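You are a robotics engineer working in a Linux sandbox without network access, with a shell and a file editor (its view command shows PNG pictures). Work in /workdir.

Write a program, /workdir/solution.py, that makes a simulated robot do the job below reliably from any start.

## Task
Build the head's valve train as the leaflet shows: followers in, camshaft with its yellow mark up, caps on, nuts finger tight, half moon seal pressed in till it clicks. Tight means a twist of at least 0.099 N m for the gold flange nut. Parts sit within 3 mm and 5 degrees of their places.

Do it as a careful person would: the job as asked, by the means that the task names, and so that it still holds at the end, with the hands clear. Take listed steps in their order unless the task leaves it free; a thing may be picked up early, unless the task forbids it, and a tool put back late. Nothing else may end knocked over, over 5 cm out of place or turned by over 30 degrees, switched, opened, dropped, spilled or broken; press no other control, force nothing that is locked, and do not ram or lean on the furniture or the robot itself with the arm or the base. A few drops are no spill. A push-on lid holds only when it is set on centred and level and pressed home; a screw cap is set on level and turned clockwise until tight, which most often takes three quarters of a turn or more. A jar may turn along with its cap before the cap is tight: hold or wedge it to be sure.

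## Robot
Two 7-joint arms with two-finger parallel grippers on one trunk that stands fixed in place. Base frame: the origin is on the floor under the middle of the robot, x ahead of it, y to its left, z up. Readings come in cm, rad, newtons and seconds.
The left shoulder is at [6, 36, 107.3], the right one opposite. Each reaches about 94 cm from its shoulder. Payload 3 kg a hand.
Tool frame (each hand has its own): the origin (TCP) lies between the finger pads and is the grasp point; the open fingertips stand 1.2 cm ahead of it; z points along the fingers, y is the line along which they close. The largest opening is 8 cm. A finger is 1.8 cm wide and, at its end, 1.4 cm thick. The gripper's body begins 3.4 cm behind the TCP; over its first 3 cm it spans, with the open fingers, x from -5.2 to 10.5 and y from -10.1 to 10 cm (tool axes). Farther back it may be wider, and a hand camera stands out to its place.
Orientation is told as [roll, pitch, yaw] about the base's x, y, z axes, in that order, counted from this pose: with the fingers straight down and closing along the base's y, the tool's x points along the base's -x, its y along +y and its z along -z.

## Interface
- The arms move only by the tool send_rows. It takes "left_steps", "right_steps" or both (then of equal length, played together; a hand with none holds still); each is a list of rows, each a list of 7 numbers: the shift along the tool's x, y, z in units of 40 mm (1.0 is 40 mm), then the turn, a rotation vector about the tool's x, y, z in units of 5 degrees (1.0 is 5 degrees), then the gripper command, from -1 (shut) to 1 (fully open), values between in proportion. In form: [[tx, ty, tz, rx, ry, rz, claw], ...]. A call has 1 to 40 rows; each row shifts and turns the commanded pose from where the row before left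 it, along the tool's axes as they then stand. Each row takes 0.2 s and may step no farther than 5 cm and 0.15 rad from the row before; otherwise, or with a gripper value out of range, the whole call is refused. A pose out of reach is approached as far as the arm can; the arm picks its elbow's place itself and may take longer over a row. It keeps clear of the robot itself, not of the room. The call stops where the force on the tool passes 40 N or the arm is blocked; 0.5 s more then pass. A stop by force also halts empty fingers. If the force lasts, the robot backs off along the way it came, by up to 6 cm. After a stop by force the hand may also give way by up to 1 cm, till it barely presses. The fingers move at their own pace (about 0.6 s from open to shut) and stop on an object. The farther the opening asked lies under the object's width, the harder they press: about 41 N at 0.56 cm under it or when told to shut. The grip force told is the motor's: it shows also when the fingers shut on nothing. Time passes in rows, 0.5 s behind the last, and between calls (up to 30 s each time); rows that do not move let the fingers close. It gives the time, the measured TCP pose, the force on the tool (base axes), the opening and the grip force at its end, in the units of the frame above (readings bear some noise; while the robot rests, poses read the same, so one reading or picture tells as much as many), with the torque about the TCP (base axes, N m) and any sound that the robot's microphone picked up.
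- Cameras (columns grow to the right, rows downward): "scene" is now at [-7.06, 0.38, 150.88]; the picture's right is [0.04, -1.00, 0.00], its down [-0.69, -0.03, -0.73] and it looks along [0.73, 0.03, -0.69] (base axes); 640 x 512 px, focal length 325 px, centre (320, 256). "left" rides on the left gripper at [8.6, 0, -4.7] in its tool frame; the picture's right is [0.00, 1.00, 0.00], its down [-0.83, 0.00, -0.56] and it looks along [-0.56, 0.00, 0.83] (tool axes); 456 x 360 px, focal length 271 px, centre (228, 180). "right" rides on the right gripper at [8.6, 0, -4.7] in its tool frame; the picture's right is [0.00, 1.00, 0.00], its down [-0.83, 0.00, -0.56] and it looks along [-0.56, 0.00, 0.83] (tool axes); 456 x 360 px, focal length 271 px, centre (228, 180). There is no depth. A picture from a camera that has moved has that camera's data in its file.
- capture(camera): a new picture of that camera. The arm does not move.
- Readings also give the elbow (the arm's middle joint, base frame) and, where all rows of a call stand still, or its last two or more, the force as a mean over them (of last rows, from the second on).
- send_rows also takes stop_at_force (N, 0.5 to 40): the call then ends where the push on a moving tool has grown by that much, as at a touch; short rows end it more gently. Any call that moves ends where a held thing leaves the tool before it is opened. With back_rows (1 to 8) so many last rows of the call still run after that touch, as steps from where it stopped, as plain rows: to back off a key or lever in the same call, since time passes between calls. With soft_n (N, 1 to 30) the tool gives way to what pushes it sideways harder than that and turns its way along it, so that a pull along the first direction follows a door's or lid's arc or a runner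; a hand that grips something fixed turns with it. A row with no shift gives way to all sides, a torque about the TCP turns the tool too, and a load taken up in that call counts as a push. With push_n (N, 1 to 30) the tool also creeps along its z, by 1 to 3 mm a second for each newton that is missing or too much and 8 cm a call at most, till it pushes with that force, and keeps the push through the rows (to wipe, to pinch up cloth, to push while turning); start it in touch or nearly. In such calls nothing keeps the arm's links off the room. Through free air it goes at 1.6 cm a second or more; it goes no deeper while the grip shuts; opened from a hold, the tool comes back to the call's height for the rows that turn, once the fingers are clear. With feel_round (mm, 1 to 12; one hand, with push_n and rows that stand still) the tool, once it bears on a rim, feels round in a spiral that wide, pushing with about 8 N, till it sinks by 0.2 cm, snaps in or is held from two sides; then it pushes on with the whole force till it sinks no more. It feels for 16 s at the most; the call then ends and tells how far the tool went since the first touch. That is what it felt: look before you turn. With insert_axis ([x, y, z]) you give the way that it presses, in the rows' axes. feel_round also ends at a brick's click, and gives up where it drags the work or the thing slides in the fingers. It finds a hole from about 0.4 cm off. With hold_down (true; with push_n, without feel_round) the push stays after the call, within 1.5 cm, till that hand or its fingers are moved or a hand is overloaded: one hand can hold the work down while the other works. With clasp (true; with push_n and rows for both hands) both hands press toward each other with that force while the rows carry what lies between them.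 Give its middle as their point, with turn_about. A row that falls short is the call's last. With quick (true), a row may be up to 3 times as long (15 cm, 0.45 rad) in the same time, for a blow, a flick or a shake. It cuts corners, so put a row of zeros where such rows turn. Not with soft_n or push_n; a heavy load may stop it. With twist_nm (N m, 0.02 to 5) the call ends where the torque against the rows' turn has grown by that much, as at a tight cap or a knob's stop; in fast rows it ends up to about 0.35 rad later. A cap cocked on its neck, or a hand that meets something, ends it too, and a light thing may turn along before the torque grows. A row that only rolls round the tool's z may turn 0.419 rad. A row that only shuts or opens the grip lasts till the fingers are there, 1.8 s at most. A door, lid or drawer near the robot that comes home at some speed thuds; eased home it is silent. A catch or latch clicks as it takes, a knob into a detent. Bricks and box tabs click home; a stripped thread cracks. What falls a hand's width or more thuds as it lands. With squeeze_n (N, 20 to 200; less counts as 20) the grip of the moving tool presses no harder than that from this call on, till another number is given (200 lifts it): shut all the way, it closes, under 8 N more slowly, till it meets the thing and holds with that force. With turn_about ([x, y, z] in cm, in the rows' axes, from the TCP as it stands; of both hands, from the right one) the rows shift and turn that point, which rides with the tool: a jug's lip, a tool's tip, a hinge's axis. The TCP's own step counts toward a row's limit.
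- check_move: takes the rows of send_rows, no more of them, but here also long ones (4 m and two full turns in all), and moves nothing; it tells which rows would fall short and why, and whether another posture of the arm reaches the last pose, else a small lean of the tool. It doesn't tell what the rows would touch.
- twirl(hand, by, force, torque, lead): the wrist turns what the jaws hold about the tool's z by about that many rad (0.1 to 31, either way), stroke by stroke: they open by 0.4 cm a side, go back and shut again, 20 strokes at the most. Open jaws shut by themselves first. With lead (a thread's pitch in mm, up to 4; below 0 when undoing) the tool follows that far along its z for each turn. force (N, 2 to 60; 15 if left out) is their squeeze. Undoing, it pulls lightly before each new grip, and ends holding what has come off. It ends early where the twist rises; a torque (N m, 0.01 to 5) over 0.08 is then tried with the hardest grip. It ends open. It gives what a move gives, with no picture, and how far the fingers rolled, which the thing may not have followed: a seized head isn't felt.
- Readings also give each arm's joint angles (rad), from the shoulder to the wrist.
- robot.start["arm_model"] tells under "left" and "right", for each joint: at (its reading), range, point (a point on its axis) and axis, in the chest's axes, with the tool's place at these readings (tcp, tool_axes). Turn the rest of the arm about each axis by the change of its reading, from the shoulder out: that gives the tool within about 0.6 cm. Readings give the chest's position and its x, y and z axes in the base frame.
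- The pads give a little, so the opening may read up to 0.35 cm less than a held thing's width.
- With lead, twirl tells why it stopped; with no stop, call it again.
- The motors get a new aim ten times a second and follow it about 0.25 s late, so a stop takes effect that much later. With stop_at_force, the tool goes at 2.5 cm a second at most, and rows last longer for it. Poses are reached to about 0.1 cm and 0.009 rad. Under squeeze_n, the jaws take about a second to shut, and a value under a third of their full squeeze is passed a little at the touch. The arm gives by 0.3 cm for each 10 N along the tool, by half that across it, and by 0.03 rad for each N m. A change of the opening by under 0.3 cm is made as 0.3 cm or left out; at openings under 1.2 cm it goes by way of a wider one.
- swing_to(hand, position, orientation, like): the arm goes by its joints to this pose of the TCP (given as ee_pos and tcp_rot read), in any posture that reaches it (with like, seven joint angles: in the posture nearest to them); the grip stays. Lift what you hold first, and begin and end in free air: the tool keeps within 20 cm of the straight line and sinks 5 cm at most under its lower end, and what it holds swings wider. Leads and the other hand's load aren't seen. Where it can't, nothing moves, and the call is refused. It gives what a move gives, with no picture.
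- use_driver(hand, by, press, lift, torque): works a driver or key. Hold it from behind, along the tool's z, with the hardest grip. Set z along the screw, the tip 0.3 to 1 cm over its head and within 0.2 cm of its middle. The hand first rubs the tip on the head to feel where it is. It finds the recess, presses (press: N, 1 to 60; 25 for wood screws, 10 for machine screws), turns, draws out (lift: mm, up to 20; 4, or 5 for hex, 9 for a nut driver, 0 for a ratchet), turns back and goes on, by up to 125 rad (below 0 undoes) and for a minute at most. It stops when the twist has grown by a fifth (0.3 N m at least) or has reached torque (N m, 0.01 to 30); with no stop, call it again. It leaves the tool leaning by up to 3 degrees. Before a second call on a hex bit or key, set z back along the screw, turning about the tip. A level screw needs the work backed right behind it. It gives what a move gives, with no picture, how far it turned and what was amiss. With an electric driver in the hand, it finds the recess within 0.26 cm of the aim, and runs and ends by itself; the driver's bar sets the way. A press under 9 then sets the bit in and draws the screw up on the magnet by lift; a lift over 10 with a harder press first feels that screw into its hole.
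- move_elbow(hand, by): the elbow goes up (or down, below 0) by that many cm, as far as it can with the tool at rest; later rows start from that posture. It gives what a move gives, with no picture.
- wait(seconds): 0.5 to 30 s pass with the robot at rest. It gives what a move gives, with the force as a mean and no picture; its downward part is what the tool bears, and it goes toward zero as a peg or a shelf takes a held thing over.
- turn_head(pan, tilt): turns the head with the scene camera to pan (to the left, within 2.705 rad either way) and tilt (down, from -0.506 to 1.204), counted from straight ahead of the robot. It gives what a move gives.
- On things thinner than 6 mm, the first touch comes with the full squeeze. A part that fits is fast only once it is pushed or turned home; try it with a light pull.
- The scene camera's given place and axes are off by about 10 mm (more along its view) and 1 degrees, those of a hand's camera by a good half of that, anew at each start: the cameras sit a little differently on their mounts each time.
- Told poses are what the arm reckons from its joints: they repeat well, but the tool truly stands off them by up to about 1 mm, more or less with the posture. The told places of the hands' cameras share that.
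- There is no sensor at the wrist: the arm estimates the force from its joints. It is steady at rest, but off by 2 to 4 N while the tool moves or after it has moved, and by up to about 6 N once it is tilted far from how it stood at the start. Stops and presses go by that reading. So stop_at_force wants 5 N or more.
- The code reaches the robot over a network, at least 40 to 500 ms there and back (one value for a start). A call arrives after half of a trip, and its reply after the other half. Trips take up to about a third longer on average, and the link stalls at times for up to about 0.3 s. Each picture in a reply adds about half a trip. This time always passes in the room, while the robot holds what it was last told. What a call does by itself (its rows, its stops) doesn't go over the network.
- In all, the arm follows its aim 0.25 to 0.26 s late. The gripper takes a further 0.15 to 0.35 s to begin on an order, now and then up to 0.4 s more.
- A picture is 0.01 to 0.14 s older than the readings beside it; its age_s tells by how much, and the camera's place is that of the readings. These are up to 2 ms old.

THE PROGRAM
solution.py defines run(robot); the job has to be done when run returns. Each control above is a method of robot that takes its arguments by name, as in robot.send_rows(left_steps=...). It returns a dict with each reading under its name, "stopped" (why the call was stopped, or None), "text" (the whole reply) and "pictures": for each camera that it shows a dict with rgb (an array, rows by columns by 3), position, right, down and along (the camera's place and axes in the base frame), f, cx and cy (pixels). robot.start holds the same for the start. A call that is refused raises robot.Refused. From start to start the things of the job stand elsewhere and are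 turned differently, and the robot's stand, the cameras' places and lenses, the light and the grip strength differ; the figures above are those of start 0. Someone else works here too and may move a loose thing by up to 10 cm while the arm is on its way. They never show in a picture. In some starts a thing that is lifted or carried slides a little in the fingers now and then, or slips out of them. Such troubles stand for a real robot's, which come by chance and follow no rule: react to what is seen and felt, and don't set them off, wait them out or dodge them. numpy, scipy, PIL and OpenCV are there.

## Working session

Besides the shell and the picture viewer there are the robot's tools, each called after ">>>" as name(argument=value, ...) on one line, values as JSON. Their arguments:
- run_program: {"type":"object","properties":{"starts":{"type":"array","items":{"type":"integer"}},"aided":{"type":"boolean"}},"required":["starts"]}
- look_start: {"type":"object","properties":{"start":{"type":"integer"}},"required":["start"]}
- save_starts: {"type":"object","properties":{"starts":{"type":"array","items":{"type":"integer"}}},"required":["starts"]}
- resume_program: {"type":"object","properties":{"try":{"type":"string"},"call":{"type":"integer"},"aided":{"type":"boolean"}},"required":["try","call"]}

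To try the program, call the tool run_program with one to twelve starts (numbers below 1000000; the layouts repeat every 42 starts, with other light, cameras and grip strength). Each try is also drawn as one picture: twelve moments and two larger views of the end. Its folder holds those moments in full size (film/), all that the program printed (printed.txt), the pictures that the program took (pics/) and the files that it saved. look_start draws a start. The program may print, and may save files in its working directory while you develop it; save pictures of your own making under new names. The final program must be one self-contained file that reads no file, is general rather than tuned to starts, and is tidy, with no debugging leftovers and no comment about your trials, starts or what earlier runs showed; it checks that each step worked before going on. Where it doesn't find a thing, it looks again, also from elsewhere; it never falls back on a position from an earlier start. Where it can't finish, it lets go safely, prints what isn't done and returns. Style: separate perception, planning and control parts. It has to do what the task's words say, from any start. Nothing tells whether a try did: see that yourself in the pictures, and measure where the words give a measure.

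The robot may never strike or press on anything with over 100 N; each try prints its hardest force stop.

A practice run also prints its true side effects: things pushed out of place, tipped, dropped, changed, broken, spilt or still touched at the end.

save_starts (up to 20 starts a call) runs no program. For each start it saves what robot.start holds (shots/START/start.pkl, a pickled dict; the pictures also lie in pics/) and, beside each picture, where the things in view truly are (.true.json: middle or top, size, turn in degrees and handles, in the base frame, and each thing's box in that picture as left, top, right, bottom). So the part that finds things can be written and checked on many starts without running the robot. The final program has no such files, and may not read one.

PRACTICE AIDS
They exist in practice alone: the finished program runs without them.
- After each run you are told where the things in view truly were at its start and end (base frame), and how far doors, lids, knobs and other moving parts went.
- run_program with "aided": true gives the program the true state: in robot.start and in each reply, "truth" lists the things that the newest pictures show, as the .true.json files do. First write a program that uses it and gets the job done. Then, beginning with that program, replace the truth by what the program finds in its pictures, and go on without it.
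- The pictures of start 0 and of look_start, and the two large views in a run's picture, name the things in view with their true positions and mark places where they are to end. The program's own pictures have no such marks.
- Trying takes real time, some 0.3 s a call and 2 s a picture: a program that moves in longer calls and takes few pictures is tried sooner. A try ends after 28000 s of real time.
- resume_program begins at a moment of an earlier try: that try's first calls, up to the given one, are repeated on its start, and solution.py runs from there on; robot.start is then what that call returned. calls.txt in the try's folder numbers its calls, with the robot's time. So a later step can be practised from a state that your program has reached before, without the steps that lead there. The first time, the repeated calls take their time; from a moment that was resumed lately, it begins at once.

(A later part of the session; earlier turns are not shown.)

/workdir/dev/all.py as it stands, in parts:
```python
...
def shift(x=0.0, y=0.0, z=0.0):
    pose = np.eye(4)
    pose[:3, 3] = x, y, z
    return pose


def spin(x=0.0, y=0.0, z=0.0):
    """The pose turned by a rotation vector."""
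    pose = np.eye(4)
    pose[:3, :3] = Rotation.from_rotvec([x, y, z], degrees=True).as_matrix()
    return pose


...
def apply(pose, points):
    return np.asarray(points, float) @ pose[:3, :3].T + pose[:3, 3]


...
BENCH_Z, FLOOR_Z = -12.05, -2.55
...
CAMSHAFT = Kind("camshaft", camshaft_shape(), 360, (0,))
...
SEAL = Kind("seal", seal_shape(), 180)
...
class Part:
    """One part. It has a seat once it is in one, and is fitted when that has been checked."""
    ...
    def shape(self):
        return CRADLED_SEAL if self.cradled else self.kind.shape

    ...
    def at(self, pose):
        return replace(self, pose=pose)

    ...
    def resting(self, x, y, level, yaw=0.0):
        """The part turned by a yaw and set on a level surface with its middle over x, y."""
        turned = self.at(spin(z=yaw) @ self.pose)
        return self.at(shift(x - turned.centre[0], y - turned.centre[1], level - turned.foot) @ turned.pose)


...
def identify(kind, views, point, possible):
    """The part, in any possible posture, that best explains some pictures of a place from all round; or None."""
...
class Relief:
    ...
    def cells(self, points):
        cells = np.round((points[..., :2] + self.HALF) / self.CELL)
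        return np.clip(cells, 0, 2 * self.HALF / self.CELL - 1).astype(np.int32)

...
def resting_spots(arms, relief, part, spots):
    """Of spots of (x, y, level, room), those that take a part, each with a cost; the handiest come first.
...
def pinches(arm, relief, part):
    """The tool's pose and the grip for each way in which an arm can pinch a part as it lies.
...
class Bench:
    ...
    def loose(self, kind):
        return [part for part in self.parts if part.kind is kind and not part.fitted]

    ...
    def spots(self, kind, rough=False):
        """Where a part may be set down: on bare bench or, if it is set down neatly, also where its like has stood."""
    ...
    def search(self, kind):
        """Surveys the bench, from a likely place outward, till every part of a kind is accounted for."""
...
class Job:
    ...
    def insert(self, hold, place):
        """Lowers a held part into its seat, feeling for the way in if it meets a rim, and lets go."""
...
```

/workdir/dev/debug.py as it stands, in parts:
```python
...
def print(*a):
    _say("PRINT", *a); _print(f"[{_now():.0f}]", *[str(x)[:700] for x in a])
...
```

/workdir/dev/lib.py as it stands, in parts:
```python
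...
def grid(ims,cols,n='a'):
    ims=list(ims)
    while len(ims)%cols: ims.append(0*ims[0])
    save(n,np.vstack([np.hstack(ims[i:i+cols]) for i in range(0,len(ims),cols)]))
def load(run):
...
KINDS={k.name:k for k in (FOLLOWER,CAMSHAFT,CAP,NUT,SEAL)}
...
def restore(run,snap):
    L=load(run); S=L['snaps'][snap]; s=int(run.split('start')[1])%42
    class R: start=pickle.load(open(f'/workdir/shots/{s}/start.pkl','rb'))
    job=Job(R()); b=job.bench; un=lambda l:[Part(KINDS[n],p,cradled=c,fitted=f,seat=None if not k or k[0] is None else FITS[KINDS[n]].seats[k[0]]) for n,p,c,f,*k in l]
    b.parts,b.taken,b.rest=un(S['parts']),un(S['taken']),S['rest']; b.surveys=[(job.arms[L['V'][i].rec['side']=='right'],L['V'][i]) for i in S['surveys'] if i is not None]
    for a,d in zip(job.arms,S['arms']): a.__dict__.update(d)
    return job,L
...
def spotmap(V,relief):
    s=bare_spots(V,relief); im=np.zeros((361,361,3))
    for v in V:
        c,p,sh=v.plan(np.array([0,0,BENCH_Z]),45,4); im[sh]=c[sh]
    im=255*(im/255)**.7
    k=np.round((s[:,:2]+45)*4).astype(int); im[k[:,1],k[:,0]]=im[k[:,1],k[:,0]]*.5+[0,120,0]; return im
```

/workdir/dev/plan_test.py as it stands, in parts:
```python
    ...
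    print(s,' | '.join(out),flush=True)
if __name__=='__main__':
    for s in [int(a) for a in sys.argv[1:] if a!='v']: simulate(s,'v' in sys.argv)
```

```bash
cd /workdir/dev; cat lib.py; cat debug.py; cat x_ident.py x_force2.py x_force.py; cat build.sh; cat ed.py
```

```text
import sys,glob,pickle,json,os
_src=''.join(open(f).read() for f in sorted(glob.glob('/workdir/dev/src/*.py')))
exec(compile(_src,'/workdir/dev/all.py','exec'))
open('/workdir/dev/all.py','w').write(_src)
np.set_printoptions(precision=3,suppress=True,linewidth=170)
def save(n,im): cv2.imwrite(f"/workdir/view/{n}.png",np.clip(np.ascontiguousarray(im[...,::-1]),0,255).astype(np.uint8) if im.ndim==3 else im)
def camview(p):
    T=np.eye(4); T[:3,:3]=Rotation.from_matrix(np.stack([p['right'],p['down'],p['along']],1)).as_matrix(); T[:3,3]=p['position']
    return View(p,T,np.eye(4),99)
def overlay(shape,pose,view,size=340,g=.7,text='',draw=True,pad=1.25):
    rows=shape.seen_from(apply(inverse(pose),view.eye)); uv=view.project(apply(pose,rows[:,0]))
    c=(uv.min(0)+uv.max(0))/2; h=min(240,(uv.max(0)-uv.min(0)).max()/2*pad+4); k=size/2/h
    M=np.array([[k,0,size/2-k*c[0]],[0,k,size/2-k*c[1]]])
    im=cv2.warpAffine(view.rgb,M,(size,size),flags=cv2.INTER_CUBIC); im=(255*(np.clip(im,0,255)/255)**g).astype(np.uint8)
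    if draw:
        for u in uv*k+M[:,2]: cv2.circle(im,(int(round(u[0])),int(round(u[1]))),1 if size>250 else 0,(255,0,0),-1)
    cv2.putText(im,text,(3,14),0,.45,(0,255,0),1); return im
def grid(ims,cols,n='a'):
    ims=list(ims)
    while len(ims)%cols: ims.append(0*ims[0])
    save(n,np.vstack([np.hstack(ims[i:i+cols]) for i in range(0,len(ims),cols)]))
def load(run):
    import glob as _g
    d=sorted(_g.glob(f'/workdir/runs/{run:03d}_*'))[0] if isinstance(run,int) else '/workdir/runs/'+run
    L=pickle.load(open(d+'/log.pkl','rb')); L['dir']=d
    class _V:
        def __init__(s): s.c={}
        def __len__(s): return len(L['views'])
        def __getitem__(s,i):
            if i not in s.c:
                r=dict(L['views'][i])
                if 'rgb' not in r: r['rgb']=cv2.imread(f'{d}/v{i}.png')[...,::-1]
                v=View(r,r['tool'],r['mount'],r['gap']); v.rec=r; v.number=i; s.c[i]=v
            return s.c[i]
    L['V']=_V()
    return L
KINDS={k.name:k for k in (FOLLOWER,CAMSHAFT,CAP,NUT,SEAL)}
def tri(*obs):
    A=np.zeros((3,3)); b=np.zeros(3); rays=[]
    for v,u,w in obs:
        d=(v.tool@v.mount)[:3,:3]@np.r_[(np.array([u,w])-v.middle)/v.focal,1]; d/=np.linalg.norm(d); P=np.eye(3)-np.outer(d,d); A+=P; b+=P@v.eye; rays.append((P,v.eye))
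    x=np.linalg.solve(A,b); return x.round(2),[round(float(np.linalg.norm(P@(x-e))),2) for P,e in rays]
def restore(run,snap):
    L=load(run); S=L['snaps'][snap]; s=int(run.split('start')[1])%42
    class R: start=pickle.load(open(f'/workdir/shots/{s}/start.pkl','rb'))
    job=Job(R()); b=job.bench; un=lambda l:[Part(KINDS[n],p,cradled=c,fitted=f,seat=None if not k or k[0] is None else FITS[KINDS[n]].seats[k[0]]) for n,p,c,f,*k in l]
    b.parts,b.taken,b.rest=un(S['parts']),un(S['taken']),S['rest']; b.surveys=[(job.arms[L['V'][i].rec['side']=='right'],L['V'][i]) for i in S['surveys'] if i is not None]
    for a,d in zip(job.arms,S['arms']): a.__dict__.update(d)
    return job,L
def _t(T):
    e=Rotation.from_matrix((T@FINGERS_DOWN)[:3,:3]).as_euler("ZYX",degrees=True); return f"({T[0,3]:.1f} {T[1,3]:.1f} {T[2,3]:.1f}|{e[0]:.0f} {e[1]:.0f} {e[2]:.0f})"
def spotmap(V,relief):
    s=bare_spots(V,relief); im=np.zeros((361,361,3))
    for v in V:
        c,p,sh=v.plan(np.array([0,0,BENCH_Z]),45,4); im[sh]=c[sh]
    im=255*(im/255)**.7
    k=np.round((s[:,:2]+45)*4).astype(int); im[k[:,1],k[:,0]]=im[k[:,1],k[:,0]]*.5+[0,120,0]; return im


# ---- DEV WRAPPER (not part of the final file) ----
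import pickle as _pk, time as _tm, traceback as _tb
np.set_printoptions(precision=2, suppress=True, linewidth=200)
_LOG = []
_STATE = {"job": None, "ctx": []}
def _now():
    j = _STATE["job"]
    return j.arms[0].readings.get("time", 0) if j else 0
def _say(*a):
    _print(f"[{_now():7.1f}]", "  " * len(_STATE["ctx"]), *a, flush=True, file=_FILE)
_print, _FILE = print, open("log.txt", "w")
def print(*a):
    _say("PRINT", *a); _print(f"[{_now():.0f}]", *[str(x)[:700] for x in a])
def _p(T):
    e = Rotation.from_matrix(T[:3, :3]).as_euler("ZYX", degrees=True)
    return f"({T[0,3]:.2f} {T[1,3]:.2f} {T[2,3]:.2f} | {e[0]:.1f} {e[1]:.1f} {e[2]:.1f})"
def _t(T):
    return _p(T @ FINGERS_DOWN)
def _fmt(a):
    if isinstance(a, Part): return f"{a.kind.name}{_p(a.pose)}"
    if isinstance(a, Kind): return a.name
    if isinstance(a, Arm): return a.side
    if isinstance(a, Leg): return f"Leg[{a.arm.side} take{_t(a.take)} leave{_t(a.leave)} last={a.last} w={a.grip.width} cost={a.cost:.2f}]"
    if isinstance(a, Hold): return "hold" + _p(a.pose)
    if isinstance(a, str): return a[:20].replace("\n", " ")
    if isinstance(a, View): return f"view{getattr(a,'number','?')}"
    if isinstance(a, np.ndarray) and a.shape == (4, 4): return _p(a)
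    if isinstance(a, (list, tuple)): return "[" + ", ".join(_fmt(x) for x in a) + "]"
    if isinstance(a, (float, np.floating)): return f"{a:.3f}"
    return str(a)[:120]
def _trace(cls, name, args=True, result=True):
    f = getattr(cls, name)
    def g(self, *a, **k):
        _say(">", name, " ".join(_fmt(x) for x in a) if args and name not in ("plan", "grasp", "seen") else "") if name not in ("plan", "seen") else None
        _STATE["ctx"].append(name); c = _tm.process_time()
        try:
            r = f(self, *a, **k)
        finally:
            _STATE["ctx"].pop()
        if result and r is not None: _say("<", name, _fmt(r), f"cpu {_tm.process_time()-c:.1f}")
        return r
    setattr(cls, name, g)
_TRUE = {"cam follower": "follower", "new camshaft": "camshaft", "cam cap": "cap", "gold flange nut": "nut", "half moon seal": "seal"}
def _look(self):
    reply = self.robot.capture(camera=self.side)
    pic = reply["pictures"][self.side]
    v = View(pic, self.pose, self.mount, self.gap); v.number = len(_LOG); v.truth = reply.get("truth")
    j = _STATE["job"]
    cv2.imwrite(f"v{len(_LOG)}.png", np.ascontiguousarray(pic["rgb"][..., ::-1]))
    _LOG.append(dict(f=pic["f"], cx=pic["cx"], cy=pic["cy"], tool=self.pose, mount=self.mount, origin=self.origin,
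                     side=self.side, truth=reply.get("truth"), ctx=list(_STATE["ctx"]), time=_now(), gap=self.gap,
                     parts=[(p.kind.name, p.pose.copy(), p.fitted) for p in j.bench.parts], rest=j.bench.rest))
    near = ""
    if v.truth:
        tcp = (self.origin @ self.pose)[:3, 3]
        ts = [t for t in v.truth if t["name"] in _TRUE]
        if ts:
            t = min(ts, key=lambda t: np.linalg.norm(t["centre"] - tcp))
            if np.linalg.norm(t["centre"] - tcp) < 12:
                near = f"true {_TRUE[t['name']]} head {apply(inverse(self.origin), t['centre'])} tool {apply(inverse(self.origin @ self.pose), t['centre'])} yaw {t.get('yaw')} tilt {t.get('tilt')}"
    _say(f"look {v.number} {self.side} {_t(self.pose)}", near, "q", np.round(self.readings[self.side + "_joint angles"], 1) if not near else "")
    return v
Arm.look = _look
def _link5(self):
    m = self.robot.start["arm_model"][self.side]; J = [dict(point=p, axis=a, at=t) for p, a, t in zip(m["point"], m["axis"], m["at"])]
    q = self.readings[self.side + "_joint angles"]; T = np.eye(4)
    for j, a in list(zip(J, q))[:5]:
        p = np.array(j["point"], float); T = T @ shift(*p) @ spin(*np.degrees(a - j["at"]) * np.array(j["axis"])) @ shift(*-p)
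    w = apply(T, J[5]["point"]); ax = T[:3, :3] @ np.array(J[5]["axis"]) * np.sign(J[5]["axis"][1]) * -self.sign
    C = inverse(self.origin) @ shift(*self.readings["chest position"])
    return apply(C, w), C[:3, :3] @ ax
def _rack(self):
    w, ax = _link5(self)
    pts = apply(inverse(RACK_POSE), [w + k * ax for k in (0, 4, 8)])
    d = np.linalg.norm(np.maximum(np.c_[-1 - pts[:, 0], -1 - pts[:, 1], pts[:, 2] - 16.5], 0), axis=1).min() - 5.5
    if d < 3 and not np.allclose(self.origin, np.eye(4)): _say("RACK", self.side, f"{d:.1f}", "wrist", w, "model", wrist_at(self, self.pose), "left", ax)
_play = Arm.play
def _play2(self, steps, **o):
    _STATE["calls"] = _STATE.get("calls", 0) + (len(steps) + 39) // 40
    try:
        r = _play(self, steps, **o)
    finally:
        R = self.readings; s = self.side
        snd = [l for l in R.get("text", "").split("\n") if any(w in l.lower() for w in ("sound", "hear", "click", "snap", "thud", "crack", "microphone"))]
        _rack(self)
        q = R[s + "_joint angles"]; odd = bool(self.contorted)
        if odd != _STATE.get("odd" + s, False): _STATE["odd" + s] = odd; _say("POSTURE", s, "odd" if odd else "fine", q, _t(self.pose))
        if not R["stopped"] and "push_n" not in o and self.off_aim(): _say("OFF AIM", _t(self.aim), _t(self.pose), R[s + "_joint angles"], R[s + "_ft_force"])
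        if o or R["stopped"] or snd or VERBOSE or _STATE["ctx"][-1:] == ["run_down"]:
            _say(f"#{_STATE['calls'] + len(_LOG)}", s, len(steps), {k: v for k, v in o.items() if k != "insert_axis"}, _t(self.pose), "gap", self.gap, "F", R[s + "_ft_force"], *(["T", R[s + "_ft_torque"]] if _STATE["ctx"][-1:] == ["run_down"] else []), "|", (R["stopped"] or "").replace("the force on the tool changed by as much as was asked", "TOUCH").replace("stopped in ", "")[:150], snd or "")
    return r
Arm.play = _play2
VERBOSE = False
_swing = Arm.swing_home
def _swing2(self):
    q = self.readings[self.side + "_joint angles"]; _STATE["calls"] = _STATE.get("calls", 0) + 1
    _swing(self); _say("SWING", self.side, q, "->", self.readings[self.side + "_joint angles"], self.readings["stopped"])
Arm.swing_home = _swing2
for _c, _ns in [(Bench, "find_head calibrate survey search measure measure_camshaft recover inspect newcomers roll"), (Hold, "seen"), (Arm, "press"), (Job, "plan grasp set_down insert feel_seat true_up roll_back move run_down press_home fit put_back")]:
    for _n in _ns.split():
        if hasattr(_c, _n): _trace(_c, _n)
_likeness = likeness
def likeness(part, views):
    r = _likeness(part, views)
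    if (r > 0.7 * LIKENESS[part.kind] or _STATE["ctx"][-1:] in (["measure"], ["measure_camshaft"])) and not _STATE.get("quiet"):
        _say("likeness", _fmt(part), _fmt(views), f"{r:.2f}")
    return r
_clearest = clearest
def clearest(parts, views):
    _STATE["quiet"] = True
    try: return _clearest(parts, views)
    finally: _STATE["quiet"] = False
_mark = mark_angle
def mark_angle(pose, view):
    r = _mark(pose, view)
    if _STATE["ctx"][-1:] == ["true_up"]: _say("mark", _p(pose), r)
    return r
_solve = Calibration.solve
def _solve2(self):
    _solve(self); _say("calib", len(self.sightings), [len(s[1]) for s in self.sightings], "head", _p(self.head), "mount", _p(inverse(CAMERA_MOUNT) @ self.mount), f"misfit {self.misfit:.3f}")
Calibration.solve = _solve2
_SNAPS = []
_fit = Job.fit
def _pack(p): return (p.kind.name, p.pose.copy(), p.cradled, p.fitted, None if p.seat is None else [s is p.seat for s in FITS[p.kind].seats].index(True))
def _fit2(self, kind, seat):
    b = self.bench; call = _STATE.get("calls", 0) + len(_LOG)
    _SNAPS.append(dict(call=call, kind=kind.name, done=[k.name for k in self.done], parts=[_pack(p) for p in b.parts], taken=[_pack(p) for p in b.taken], rest=b.rest,
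                       surveys=[getattr(v, "number", None) for _, v in b.surveys], arms=[dict(origin=a.origin, mount=a.mount, aim=a.aim, opening=a.opening, parked=a.parked) for a in self.arms]))
    _say("SNAP", len(_SNAPS) - 1, "call", call)
    return _fit(self, kind, seat)
Job.fit = _fit2
_init = Job.__init__
def _init2(self, robot):
    _init(self, robot); _STATE["job"] = self
Job.__init__ = _init2
_run = run
def run(robot):
    try:
        _run(robot)
    except Exception:
        print(_tb.format_exc())
    finally:
        j = _STATE["job"]
        _pk.dump(dict(snaps=_SNAPS, views=_LOG, origins=[a.origin for a in j.arms], mounts=[a.mount for a in j.arms],
                      parts=[(p.kind.name, p.pose, p.fitted) for p in j.bench.parts], rest=j.bench.rest), open("log.pkl", "wb"))
        _say("END cpu", _tm.process_time())

_identify = identify
def identify(kind, views, point, possible):
    r = _identify(kind, views, point, possible)
    org = [_LOG[v.number]["origin"] for v in views]
    true = {tuple(np.round(apply(inverse(o), t["centre"]), 0)): (apply(inverse(o), t["centre"]), t.get("tilt")) for v, o in zip(views, org) for t in v.truth or [] if _TRUE.get(t["name"]) == kind.name}
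    near = [f"{c} tilt {t}" for c, t in true.values() if np.linalg.norm((c - point)[:2]) < 4]
    _say("IDENT", kind.name, point, [v.number for v in views], "->", None if r is None else f"{r.centre} tilt {np.degrees(np.arccos(np.clip(r.pose[2,2],-1,1))):.0f}", "TRUE", near[:3])
    return r
_recover = Bench.recover
def _recover2(self, kind, near, first=()):
    _STATE["recovers"] = _STATE.get("recovers", 0) + 1
    if _tm.process_time() > CPU_CAP: raise Stuck("DEV: cpu")
    _say("DROP", kind.name, "near", near)
    n = len(self.parts); _recover(self, kind, near, first)
    if len(self.parts) == n:
        _STATE["fails"] = _STATE.get("fails", 0) + 1
        if _STATE["fails"] > 1: raise Stuck("DEV: not recovered")
Bench.recover = _recover2
CPU_CAP = 1500

_bring = Bench.bring
_rng = {}
FORCE = {"follower": [], "camshaft": [1], "cap": [0.3, 0.3, 0.3], "nut": [0.25] * 4, "seal": [0.4, 0.4]}
def _bring2(self, arm, goal, hold=None):
    rng = _rng.setdefault(0, np.random.default_rng(int(abs(self.arms[0].origin[0, 3]) * 1e4) % 9973)) if hold else None
    if hold and not getattr(hold, "spared", False) and not _STATE.get("rescuing") and FORCE[hold.part.kind.name] and rng.random() < FORCE[hold.part.kind.name].pop(0):
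        way = route(arm, self.relief(hold.part), goal, apply(hold.pose, hold.part.shape.points[::3]), FITS[hold.part.kind].clearance, 2.6)
        k = max(1, int(rng.uniform(0.08, 0.6) * len(way))); opened = arm.gap + 0.9
        for each in self.arms:
            if each is not arm: self.park(each)
        if k > 30: arm.play(way[:k - 10]); way = way[k - 10:]; k = 10
        arm.play(way[:k] + [opened] + [way[min(k, len(way) - 1)]] * 3)
        _say("DROP", hold.part.kind.name, "from", hold.part.centre, "at", arm.pose[:3, 3])
        raise Dropped("forced drop")
    if hold: hold.spared = True
    return _bring(self, arm, goal, hold)
Bench.bring = _bring2
_move = Job.move
def _move2(self, part, leg):
    _STATE["rescuing"] = leg.topples
    return _move(self, part, leg)
Job.move = _move2
Job.run_down = lambda self, nut: None
_fit3 = Job.fit
def _fit4(self, kind, seat):
    if kind is FOLLOWER or (kind is NUT and self.done.count(NUT) >= 3): return
    try: _fit3(self, kind, seat)
    except Stuck as s:
        print("STUCK", s); _STATE["fails"] = 0
        if kind is SEAL or "cpu" in str(s): raise
        if kind is CAMSHAFT: FITS[CAP].seats = []; FITS[NUT].seats = []
Job.fit = _fit4
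def _build(self):
    self.prepare()
    for kind, fit in FITS.items():
        for seat in fit.seats:
            self.fit(kind, seat); self.done.append(kind)
        if kind is CAP and fit.seats: self.fit(CAMSHAFT, FITS[CAMSHAFT].seats[0])
Job.build = _build

_bring = Bench.bring
_rng = {}
FORCE = {"follower": 0.35, "camshaft": 0.0, "cap": 0.0, "nut": 0.0, "seal": 0.0}
def _bring2(self, arm, goal, hold=None):
    rng = _rng.setdefault(0, np.random.default_rng(int(abs(self.arms[0].origin[0, 3]) * 1e4) % 9973 + SEED)) if hold else None
    if hold and not getattr(hold, "spared", False) and not _STATE.get("rescuing") and rng.random() < FORCE[hold.part.kind.name]:
        way = route(arm, self.relief(hold.part), goal, apply(hold.pose, hold.part.shape.points[::3]), FITS[hold.part.kind].clearance, 2.6)
        k = max(1, int(rng.uniform(0.05, 0.55) * len(way))); opened = arm.gap + 0.9
        for each in self.arms:
            if each is not arm: self.park(each)
        if k > 30: arm.play(way[:k - 10]); way = way[k - 10:]; k = 10
        arm.play(way[:k] + [opened] + [way[min(k, len(way) - 1)]] * 3)
        _say("DROP", hold.part.kind.name, "from", hold.part.centre, "at", arm.pose[:3, 3])
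        raise Dropped("forced drop")
    if hold: hold.spared = True
    return _bring(self, arm, goal, hold)
Bench.bring = _bring2
_identify = identify
def identify(kind, views, point, possible):
    r = _identify(kind, views, point, possible)
    org = [_LOG[v.number]["origin"] for v in views]
    true = {tuple(np.round(apply(inverse(o), t["centre"]), 0)): (apply(inverse(o), t["centre"]), t.get("tilt")) for v, o in zip(views, org) for t in v.truth or [] if _TRUE.get(t["name"]) == kind.name}
    near = [f"{c} tilt {t}" for c, t in true.values() if np.linalg.norm((c - point)[:2]) < 4]
    _say("IDENT", kind.name, point, [v.number for v in views], "->", None if r is None else f"{r.centre} tilt {np.degrees(np.arccos(np.clip(r.pose[2,2],-1,1))):.0f}", "TRUE", near[:3])
    return r

SEED = 1
_recover = Bench.recover
def _recover2(self, kind, near, first=()):
    n = len(self.parts); _recover(self, kind, near, first)
    if len(self.parts) == n: raise Stuck("DEV: not recovered")
    if _now() > 2600: raise Stuck("DEV: time")
Bench.recover = _recover2
_move = Job.move
def _move2(self, part, leg):
    _STATE["rescuing"] = leg.topples
    return _move(self, part, leg)
Job.move = _move2
#!/bin/bash
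# usage: build.sh [final | extra.py ...]
cd /workdir
if [ "$1" = final ]; then cat dev/src/*.py > solution.py; else cat dev/src/*.py dev/debug.py "$@" > solution.py; fi
python -c "import ast;ast.parse(open('/workdir/solution.py').read())" && wc -l solution.py
import re
def sub(f,a,b):
    import glob
    p=glob.glob('/workdir/dev/src/'+f+'*')[0]; s=open(p).read(); assert s.count(a)==1,(f,s.count(a),a); open(p,'w').write(s.replace(a,b))
def redef(f,name,new,indent=0):
    """replace def/class `name` (at given indent) by new text"""
    import glob
    p=glob.glob('/workdir/dev/src/'+f+'*')[0]; L=open(p).read().split('\n'); pad=' '*indent
    idx=[i for i,l in enumerate(L) if re.match(pad+r'(def|class) '+name+r'\b',l)]; assert len(idx)==1,(name,idx)
    i=idx[0]; j=i+1
    while j<len(L) and (not L[j].strip() or L[j].startswith(pad+' ')): j+=1
    while not L[j-1].strip(): j-=1
    while L[i-1].startswith(pad+'@'): i-=1
    if new: L[i:j]=new.strip('\n').split('\n')
    else:
        while j<len(L) and not L[j].strip(): j+=1
        del L[i:j]
    open(p,'w').write('\n'.join(L))
```

```bash
cd /workdir/dev; cat > /tmp/mem.py <<'E'
import sys; sys.path.insert(0,'/workdir/dev')
from lib import *
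import resource,time,re
job,L=restore('035_start9',0)
print('after load',resource.getrusage(0).ru_maxrss/1e3)
line=[l for l in open(L['dir']+'/log.txt') if 'IDENT camshaft' in l][0]; print(line[:200])
pt=np.array([float(x) for x in re.search(r'camshaft \[(.*?)\]',line).group(1).split()]); vs=eval(re.search(r'\] (\[[\d, ]+\]) ->',line).group(1))
V=[L['V'][i] for i in vs]; t=time.process_time()
r=identify(CAMSHAFT,V,pt,lambda p:True); print(time.process_time()-t,resource.getrusage(0).ru_maxrss/1e3)
E
python /tmp/mem.py; free -m; for r in /workdir/runs/034_*; do echo $r $(grep "END cpu" $r/log.txt) $(grep -c " look " $r/log.txt); done
```

```text
after load 142.912
[  193.3]        IDENT camshaft [-11.95   6.66  -9.79] [24, 25, 26, 27, 28] -> [-12.41   5.55  -8.89] tilt 0 TRUE []

83.418036586 581.44
               total        used        free      shared  buff/cache   available
Mem:            3984         394        3314          13         518        3590
Swap:              0           0           0
/workdir/runs/034_start44 [ 2204.2] END cpu 65.807149439 105
/workdir/runs/034_start49 [ 2236.0] END cpu 146.665958461 118
/workdir/runs/034_start50 [ 2359.3] END cpu 65.584913908 107
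/workdir/runs/034_start53 [ 2071.6] END cpu 55.023252652 106
/workdir/runs/034_start54 [ 2091.5] END cpu 274.534775535 152
/workdir/runs/034_start56 [ 2734.8] END cpu 233.796179256 146
/workdir/runs/034_start58 [ 2437.9] END cpu 319.210467625 132
/workdir/runs/034_start63 [ 2189.6] END cpu 65.674624632 106
/workdir/runs/034_start65 [ 2260.4] END cpu 72.216007491 115
/workdir/runs/034_start68 [ 3367.5] END cpu 1911.442462761 277
/workdir/runs/034_start70 [ 2119.1] END cpu 116.059178953 126
/workdir/runs/034_start82 [ 1963.0] END cpu 97.758051441 113
```

```bash
cd /workdir/dev; cat > cover.py <<'E'
import sys; sys.path.insert(0,'/workdir/dev')
from lib import *
import time
def state(run,kind):
    L=load(run); k=[i for i,s in enumerate(L['snaps']) if s['kind']==kind][0]
    return restore(run,k)
def surface(relief,part,x,y):
    c=relief.cells(apply(part.pose,part.shape.points)); return relief.tight[c[:,1],c[:,0]].max()
def cover(run,kind,tilt,step=1.5,seed=0):
    job,L=state(run,kind); b=job.bench; K=KINDS[kind]; rng=np.random.default_rng(seed)
    lo=b.loose(K)
    if lo: b.parts.remove(lo[0])
    relief=b.relief(); xs=np.arange(-22.5,12.1,step); ys=np.arange(-36,33,step); M=np.zeros((len(xs),len(ys),3))
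    for i,x in enumerate(xs):
        for j,y in enumerate(ys):
            p=Part(K,spin(x=tilt)).resting(x,y,BENCH_Z,rng.uniform(0,360)); top=surface(relief,p,x,y)
            if top>BENCH_Z+.01:
                if abs(x)<5.5 and abs(y)<15 and abs(top-FLOOR_Z)<.01 or abs(top-BENCH_Z-2.5)<.01: p=p.at(shift(z=top-BENCH_Z)@p.pose)
                else: M[i,j]=90; continue
            ok=[next(pinches(a,relief,p),None) is not None for a in job.arms]
            M[i,j]=(0,200,0) if any(ok) else (255,0,0)
    im=cv2.resize(M[::-1,::-1],None,fx=6*step,fy=6*step,interpolation=0); im=np.ascontiguousarray(im).astype(np.uint8)
    cv2.putText(im,f'{run[4:]} {kind} {tilt} {(M[...,0]==255).sum()}/{(M[...,0]!=90).sum()}',(3,12),0,.45,(255,255,255),1); return im
if __name__=='__main__':
    run=sys.argv[1]; t=time.time()
    grid([cover(run,k,t_) for k,t_ in [('follower',0),('follower',90),('cap',0),('cap',90),('nut',0),('nut',90),('seal',0),('seal',90),('seal',180)]],3); print(time.time()-t)
E
python cover.py 034_start44
```

```text
504.6185259819031
```

View /workdir/view/a.png

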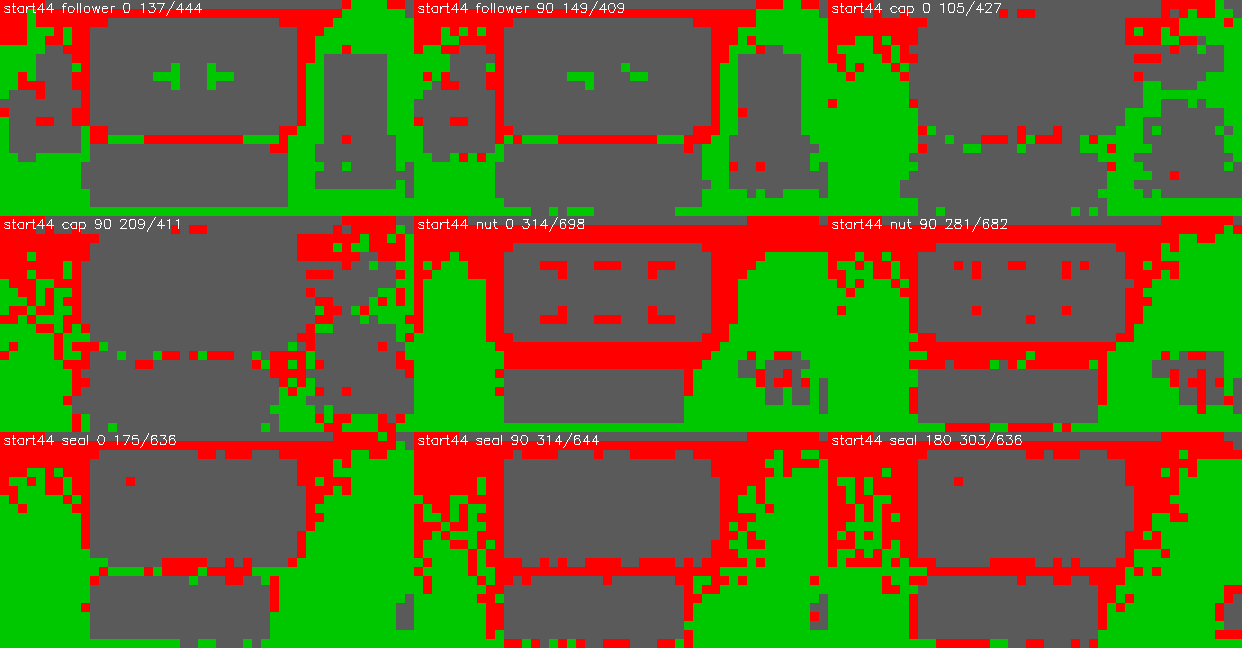

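```bash
cd /workdir/dev; cat drops.py; python drops.py 2>&1 | tail -50 | cut -c1-220
```

```text
exec(open('/workdir/dev/lib.py').read())
import re
def drops(runs='030'):
    out=[]
    for f in sorted(glob.glob(f'/workdir/runs/{runs}*/log.txt')):
        L=load(f.split('/')[-2]); T=open(f).read()
        for m in re.finditer(r'DROP (\w+) from \[(.*?)\] at \[(.*?)\] -> \[(.*?)\] yaw (\S+) tilt (\S+) views (\d+)',T):
            c=np.array(m[4].split(),float); n=int(m[7]); tilt=float(m[6])
            if c[2]<-14: continue
            close=tilt>8 or c[2]>-8
            out.append(dict(L=L,run=f.split('start')[1].split('/')[0],kind=KINDS[m[1]],at=np.array(m[3].split(),float),c=c,yaw=float(m[5]),tilt=tilt,n=n,close=close))
    return out
def crop(v,c,r,size=160,text=''):
    u=v.project(c); h=r*v.focal/np.linalg.norm(v.eye-c); k=size/2/h
    im=cv2.warpAffine(v.rgb,np.array([[k,0,size/2-k*u[0]],[0,k,size/2-k*u[1]]]),(size,size),flags=cv2.INTER_CUBIC)
    im=(255*(np.clip(im,0,255)/255)**.7).astype(np.uint8); cv2.putText(im,text,(2,12),0,.42,(0,255,0),1); return im
def idents(runs='031'):
    out=[]
    for f in sorted(glob.glob('/workdir/runs/%s*/log.txt'%runs)):
        T=open(f).read().split('\n'); L=load(f.split('/')[-2])
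        for i,l in enumerate(T):
            if 'IDENT' not in l: continue
            sc=next(float(re.search(r'\[([\d.]+),',x[10:])[1]) for x in T[i:] if '< inspect' in x)
            m=re.search(r'IDENT (\w+) \[(.*?)\] \[(.*?)\] -> (?:\[(.*?)\] tilt (\d+)|None) TRUE (.*)',l)
            pt=np.array(m[2].split(),float); tr=[(np.array(a.split(),float),float(b)) for a,b in re.findall(r"'\[(.*?)\] tilt (\S+?)'",m[6])]
            vs=[int(v) for v in m[3].split(',')]; r=L['views'][vs[0]]; kind=KINDS[m[1]]
            parts=[Part(KINDS[n],p) for n,p,_ in r['parts']]
            tr=[t for t in tr if t[0][2]>-14 and not any(p.kind is kind and np.linalg.norm(p.centre-t[0])<.8 for p in parts)]
            t=min(tr,key=lambda t:np.linalg.norm(t[0]-pt)) if tr else (None,None)
            out.append(dict(L=L,run=f.split('/')[-2],kind=kind,pt=pt,vs=vs,c=t[0],tilt=t[1],score=sc,parts=parts,rest=r['rest'],got=np.array(m[4].split(),float) if m[4] else None))
    return out
```

```bash
cd /workdir/runs; for f in $(grep -l "left the tool" 0[2-3]*/log.txt); do grep -H -B12 "left the tool" $f | grep -E "left the tool|> move|> insert|> set_down" | cut -c1-215 | sed 's/log.txt.//; s/  */ /g' | tail -3; done 2>/dev/null | grep -E "left the tool|move" | cut -c1-200 | tail -70
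```

```text
025_start5/[ 201.7] #94 right 31 {} (-15.26 20.79 4.68 | -149.8 7.8 0.4) gap 0.0 F [0.8, -0.5, -1.0] | row 7 (right hand): the held thing left the tool; the commanded pose is now the measured one 
025_start5/[ 347.5] #166 left 5 {} (-3.51 22.32 -6.57 | -52.9 -8.0 -0.0) gap 0.0 F [3.1, 1.0, -0.7] | row 5 (left hand): the held thing left the tool; the commanded pose is now the measured one 
026_start5/[ 132.2] #59 right 27 {} (-15.19 20.67 6.87 | 24.1 -11.0 0.1) gap 0.0 F [-0.1, 0.0, 0.0] | row 8 (right hand): the held thing left the tool; the commanded pose is now the measured one ['hea
027_start3/[ 787.5] #340 right 20 {} (-3.71 -1.88 6.37 | 60.0 -15.0 0.0) gap 0.0 F [1.3, 2.9, 1.8] | row 3 (right hand): the held thing left the tool; the commanded pose is now the measured one 
027_start3/[ 1404.9] #546 left 29 {} (-9.62 -11.22 5.76 | -2.1 -14.8 0.1) gap 0.0 F [0.8, 0.2, 0.6] | row 10 (left hand): the held thing left the tool; the commanded pose is now the measured one ['hea
028_start20/[ 532.5] #207 left 29 {} (-7.47 26.88 -5.93 | -69.9 24.0 8.8) gap 0.0 F [-0.9, -1.8, 0.1] | row 29 (left hand): the held thing left the tool; the commanded pose is now the measured one 
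028_start20/[ 566.8] #221 right 23 {} (-6.94 25.68 7.52 | 77.7 -5.1 0.1) gap 0.0 F [-0.4, -1.9, -1.7] | row 10 (right hand): the held thing left the tool; the commanded pose is now the measured one ['
028_start3/[ 142.9] #59 right 26 {} (-11.27 13.98 7.74 | 32.2 -15.2 0.1) gap 0.0 F [1.0, 3.2, 2.9] | row 11 (right hand): the held thing left the tool; the commanded pose is now the measured one ['hea
028_start6/[ 562.9] #219 left 19 {} (1.21 14.87 6.28 | -82.2 -18.9 0.2) gap 1.33 F [1.7, 1.3, 0.6] | row 11 (left hand): the held thing left the tool; the commanded pose is now the measured one ['hear
029_start20/[ 230.1] #89 right 28 {} (-7.57 20.75 2.62 | 167.4 8.1 0.2) gap 0.0 F [1.1, 0.2, -0.3] | row 6 (right hand): the held thing left the tool; the commanded pose is now the measured one 
029_start20/[ 544.9] #202 left 37 {} (4.66 26.35 0.62 | -132.9 18.0 12.1) gap 0.0 F [-0.9, -1.2, -0.1] | row 4 (left hand): the held thing left the tool; the commanded pose is now the measured one 
029_start26/[ 1359.2] #487 left 24 {} (-4.45 2.51 6.32 | -44.7 -9.0 -0.5) gap 0.0 F [0.2, 0.6, 0.2] | row 16 (left hand): the held thing left the tool; the commanded pose is now the measured one ['hea
029_start3/[ 217.4] #85 left 12 {} (-20.00 16.68 -7.02 | -59.9 5.0 0.4) gap 1.92 F [-0.6, 1.1, -0.3] | row 9 (left hand): the held thing left the tool; the commanded pose is now the measured one 
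029_start3/[ 460.7] #180 left 27 {} (-7.77 19.96 7.78 | -25.4 -8.0 0.0) gap 0.0 F [0.0, 0.7, -1.3] | row 10 (left hand): the held thing left the tool; the commanded pose is now the measured one ['hear
031_start0/[ 2998.0] #836 right 23 {} (-17.80 16.90 -0.87 | -14.2 -9.7 0.8) gap 0.0 F [-0.2, 0.7, -0.5] | row 4 (right hand): the held thing left the tool; the commanded pose is now the measured one 
032_start0/[ 1677.7] #425 right 5 {} (-0.13 -12.81 0.53 | -89.8 -5.1 0.3) gap 0.0 F [0.0, -0.4, -1.0] | row 3 (right hand): the held thing left the tool; the commanded pose is now the measured one 
033_start48/[ 298.2] #111 left 33 {} (-11.37 23.98 10.86 | -87.0 6.6 -0.2) gap 0.0 F [0.3, -0.2, 1.7] | row 16 (left hand): the held thing left the tool; the commanded pose is now the measured one ['h
033_start48/[ 677.0] #232 right 27 {} (-14.85 23.18 2.78 | 100.1 -8.0 -0.2) gap 0.0 F [-1.2, -0.9, -2.5] | row 6 (right hand): the held thing left the tool; the commanded pose is now the measured one 
034_start49/[ 296.3] #109 left 31 {} (-8.72 21.10 0.94 | -76.0 -8.1 0.5) gap 0.0 F [0.5, -0.8, 2.6] | row 5 (left hand): the held thing left the tool; the commanded pose is now the measured one 
034_start54/[ 559.2] #236 left 21 {} (-14.77 -2.78 -0.30 | -84.1 0.3 26.9) gap 0.0 F [0.5, 1.0, -0.2] | row 4 (left hand): the held thing left the tool; the commanded pose is now the measured one 
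034_start56/[ 628.5] #196 left 15 {} (-9.95 22.36 -3.51 | -98.3 -7.6 0.1) gap 0.0 F [1.6, -1.8, -1.6] | row 6 (left hand): the held thing left the tool; the commanded pose is now the measured one 
034_start56/[ 1233.8] #386 right 30 {} (-3.39 -25.95 1.08 | 89.7 -10.8 -0.1) gap 0.0 F [-0.8, -1.1, -1.5] | row 5 (right hand): the held thing left the tool; the commanded pose is now the measured one
034_start70/[ 494.3] #191 left 34 {} (-10.42 26.08 11.85 | -64.8 10.7 0.2) gap 0.0 F [-0.2, -1.1, -0.2] | row 19 (left hand): the held thing left the tool; the commanded pose is now the measured one [
034_start82/[ 666.1] #274 right 5 {} (-3.18 -26.11 -6.81 | 86.6 -11.1 -0.1) gap 0.0 F [0.8, 1.2, -3.9] | row 5 (right hand): the held thing left the tool; the commanded pose is now the measured one 
035_start15/[ 1102.8] > move seal(-12.08 -15.73 -10.69 | 29.6 8.3 173.8) Leg[right take(-12.17 -15.69 -9.12 | 30.5 -10.0 0.0) leave(-20.71 31.00 -9.57 | 180.0 40.0 0.0) last=False w=1.3 cost=26.85]
035_start15/[ 1140.5] #437 right 5 {} (-12.12 -15.69 -7.99 | 30.4 -10.1 0.2) gap 0.0 F [0.6, 0.3, -1.8] | row 3 (right hand): the held thing left the tool; the commanded pose is now the measured one 
```

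```bash
cd /workdir/dev; cat > /tmp/sp.py <<'E'
import sys; sys.path.insert(0,'/workdir/dev')
from cover import *
ims=[]
for run in ['035_start13','035_start4','035_start15','035_start8','034_start44','034_start49','034_start50','034_start53','034_start56','034_start58','034_start63','034_start70']:
    try: job,L=state(run,'seal')
    except Exception as e: job,L=state(run,'camshaft')
    b=job.bench; rel=b.relief(); im=spotmap([v for _,v in b.surveys],rel)
    p=Part(SEAL,spin(x=90)).resting(-18.6,17.2,BENCH_Z)
    S=resting_spots(job.arms,rel,p,b.spots(SEAL,True))
    im=np.ascontiguousarray(np.clip(im,0,255).astype(np.uint8))
    for k,(s,c) in enumerate(S[:25]): cv2.circle(im,tuple(np.round((s[:2]+45)*4).astype(int)),2,(255,0,0),-1)
    im=np.ascontiguousarray(im[:,60:260].transpose(1,0,2)[::-1,::-1]); cv2.putText(im,f'{run} {len(S)}',(3,12),0,.45,(255,255,0),1); ims.append(im)
grid(ims,3)
E
python /tmp/sp.py
```

```text
(no output)
```

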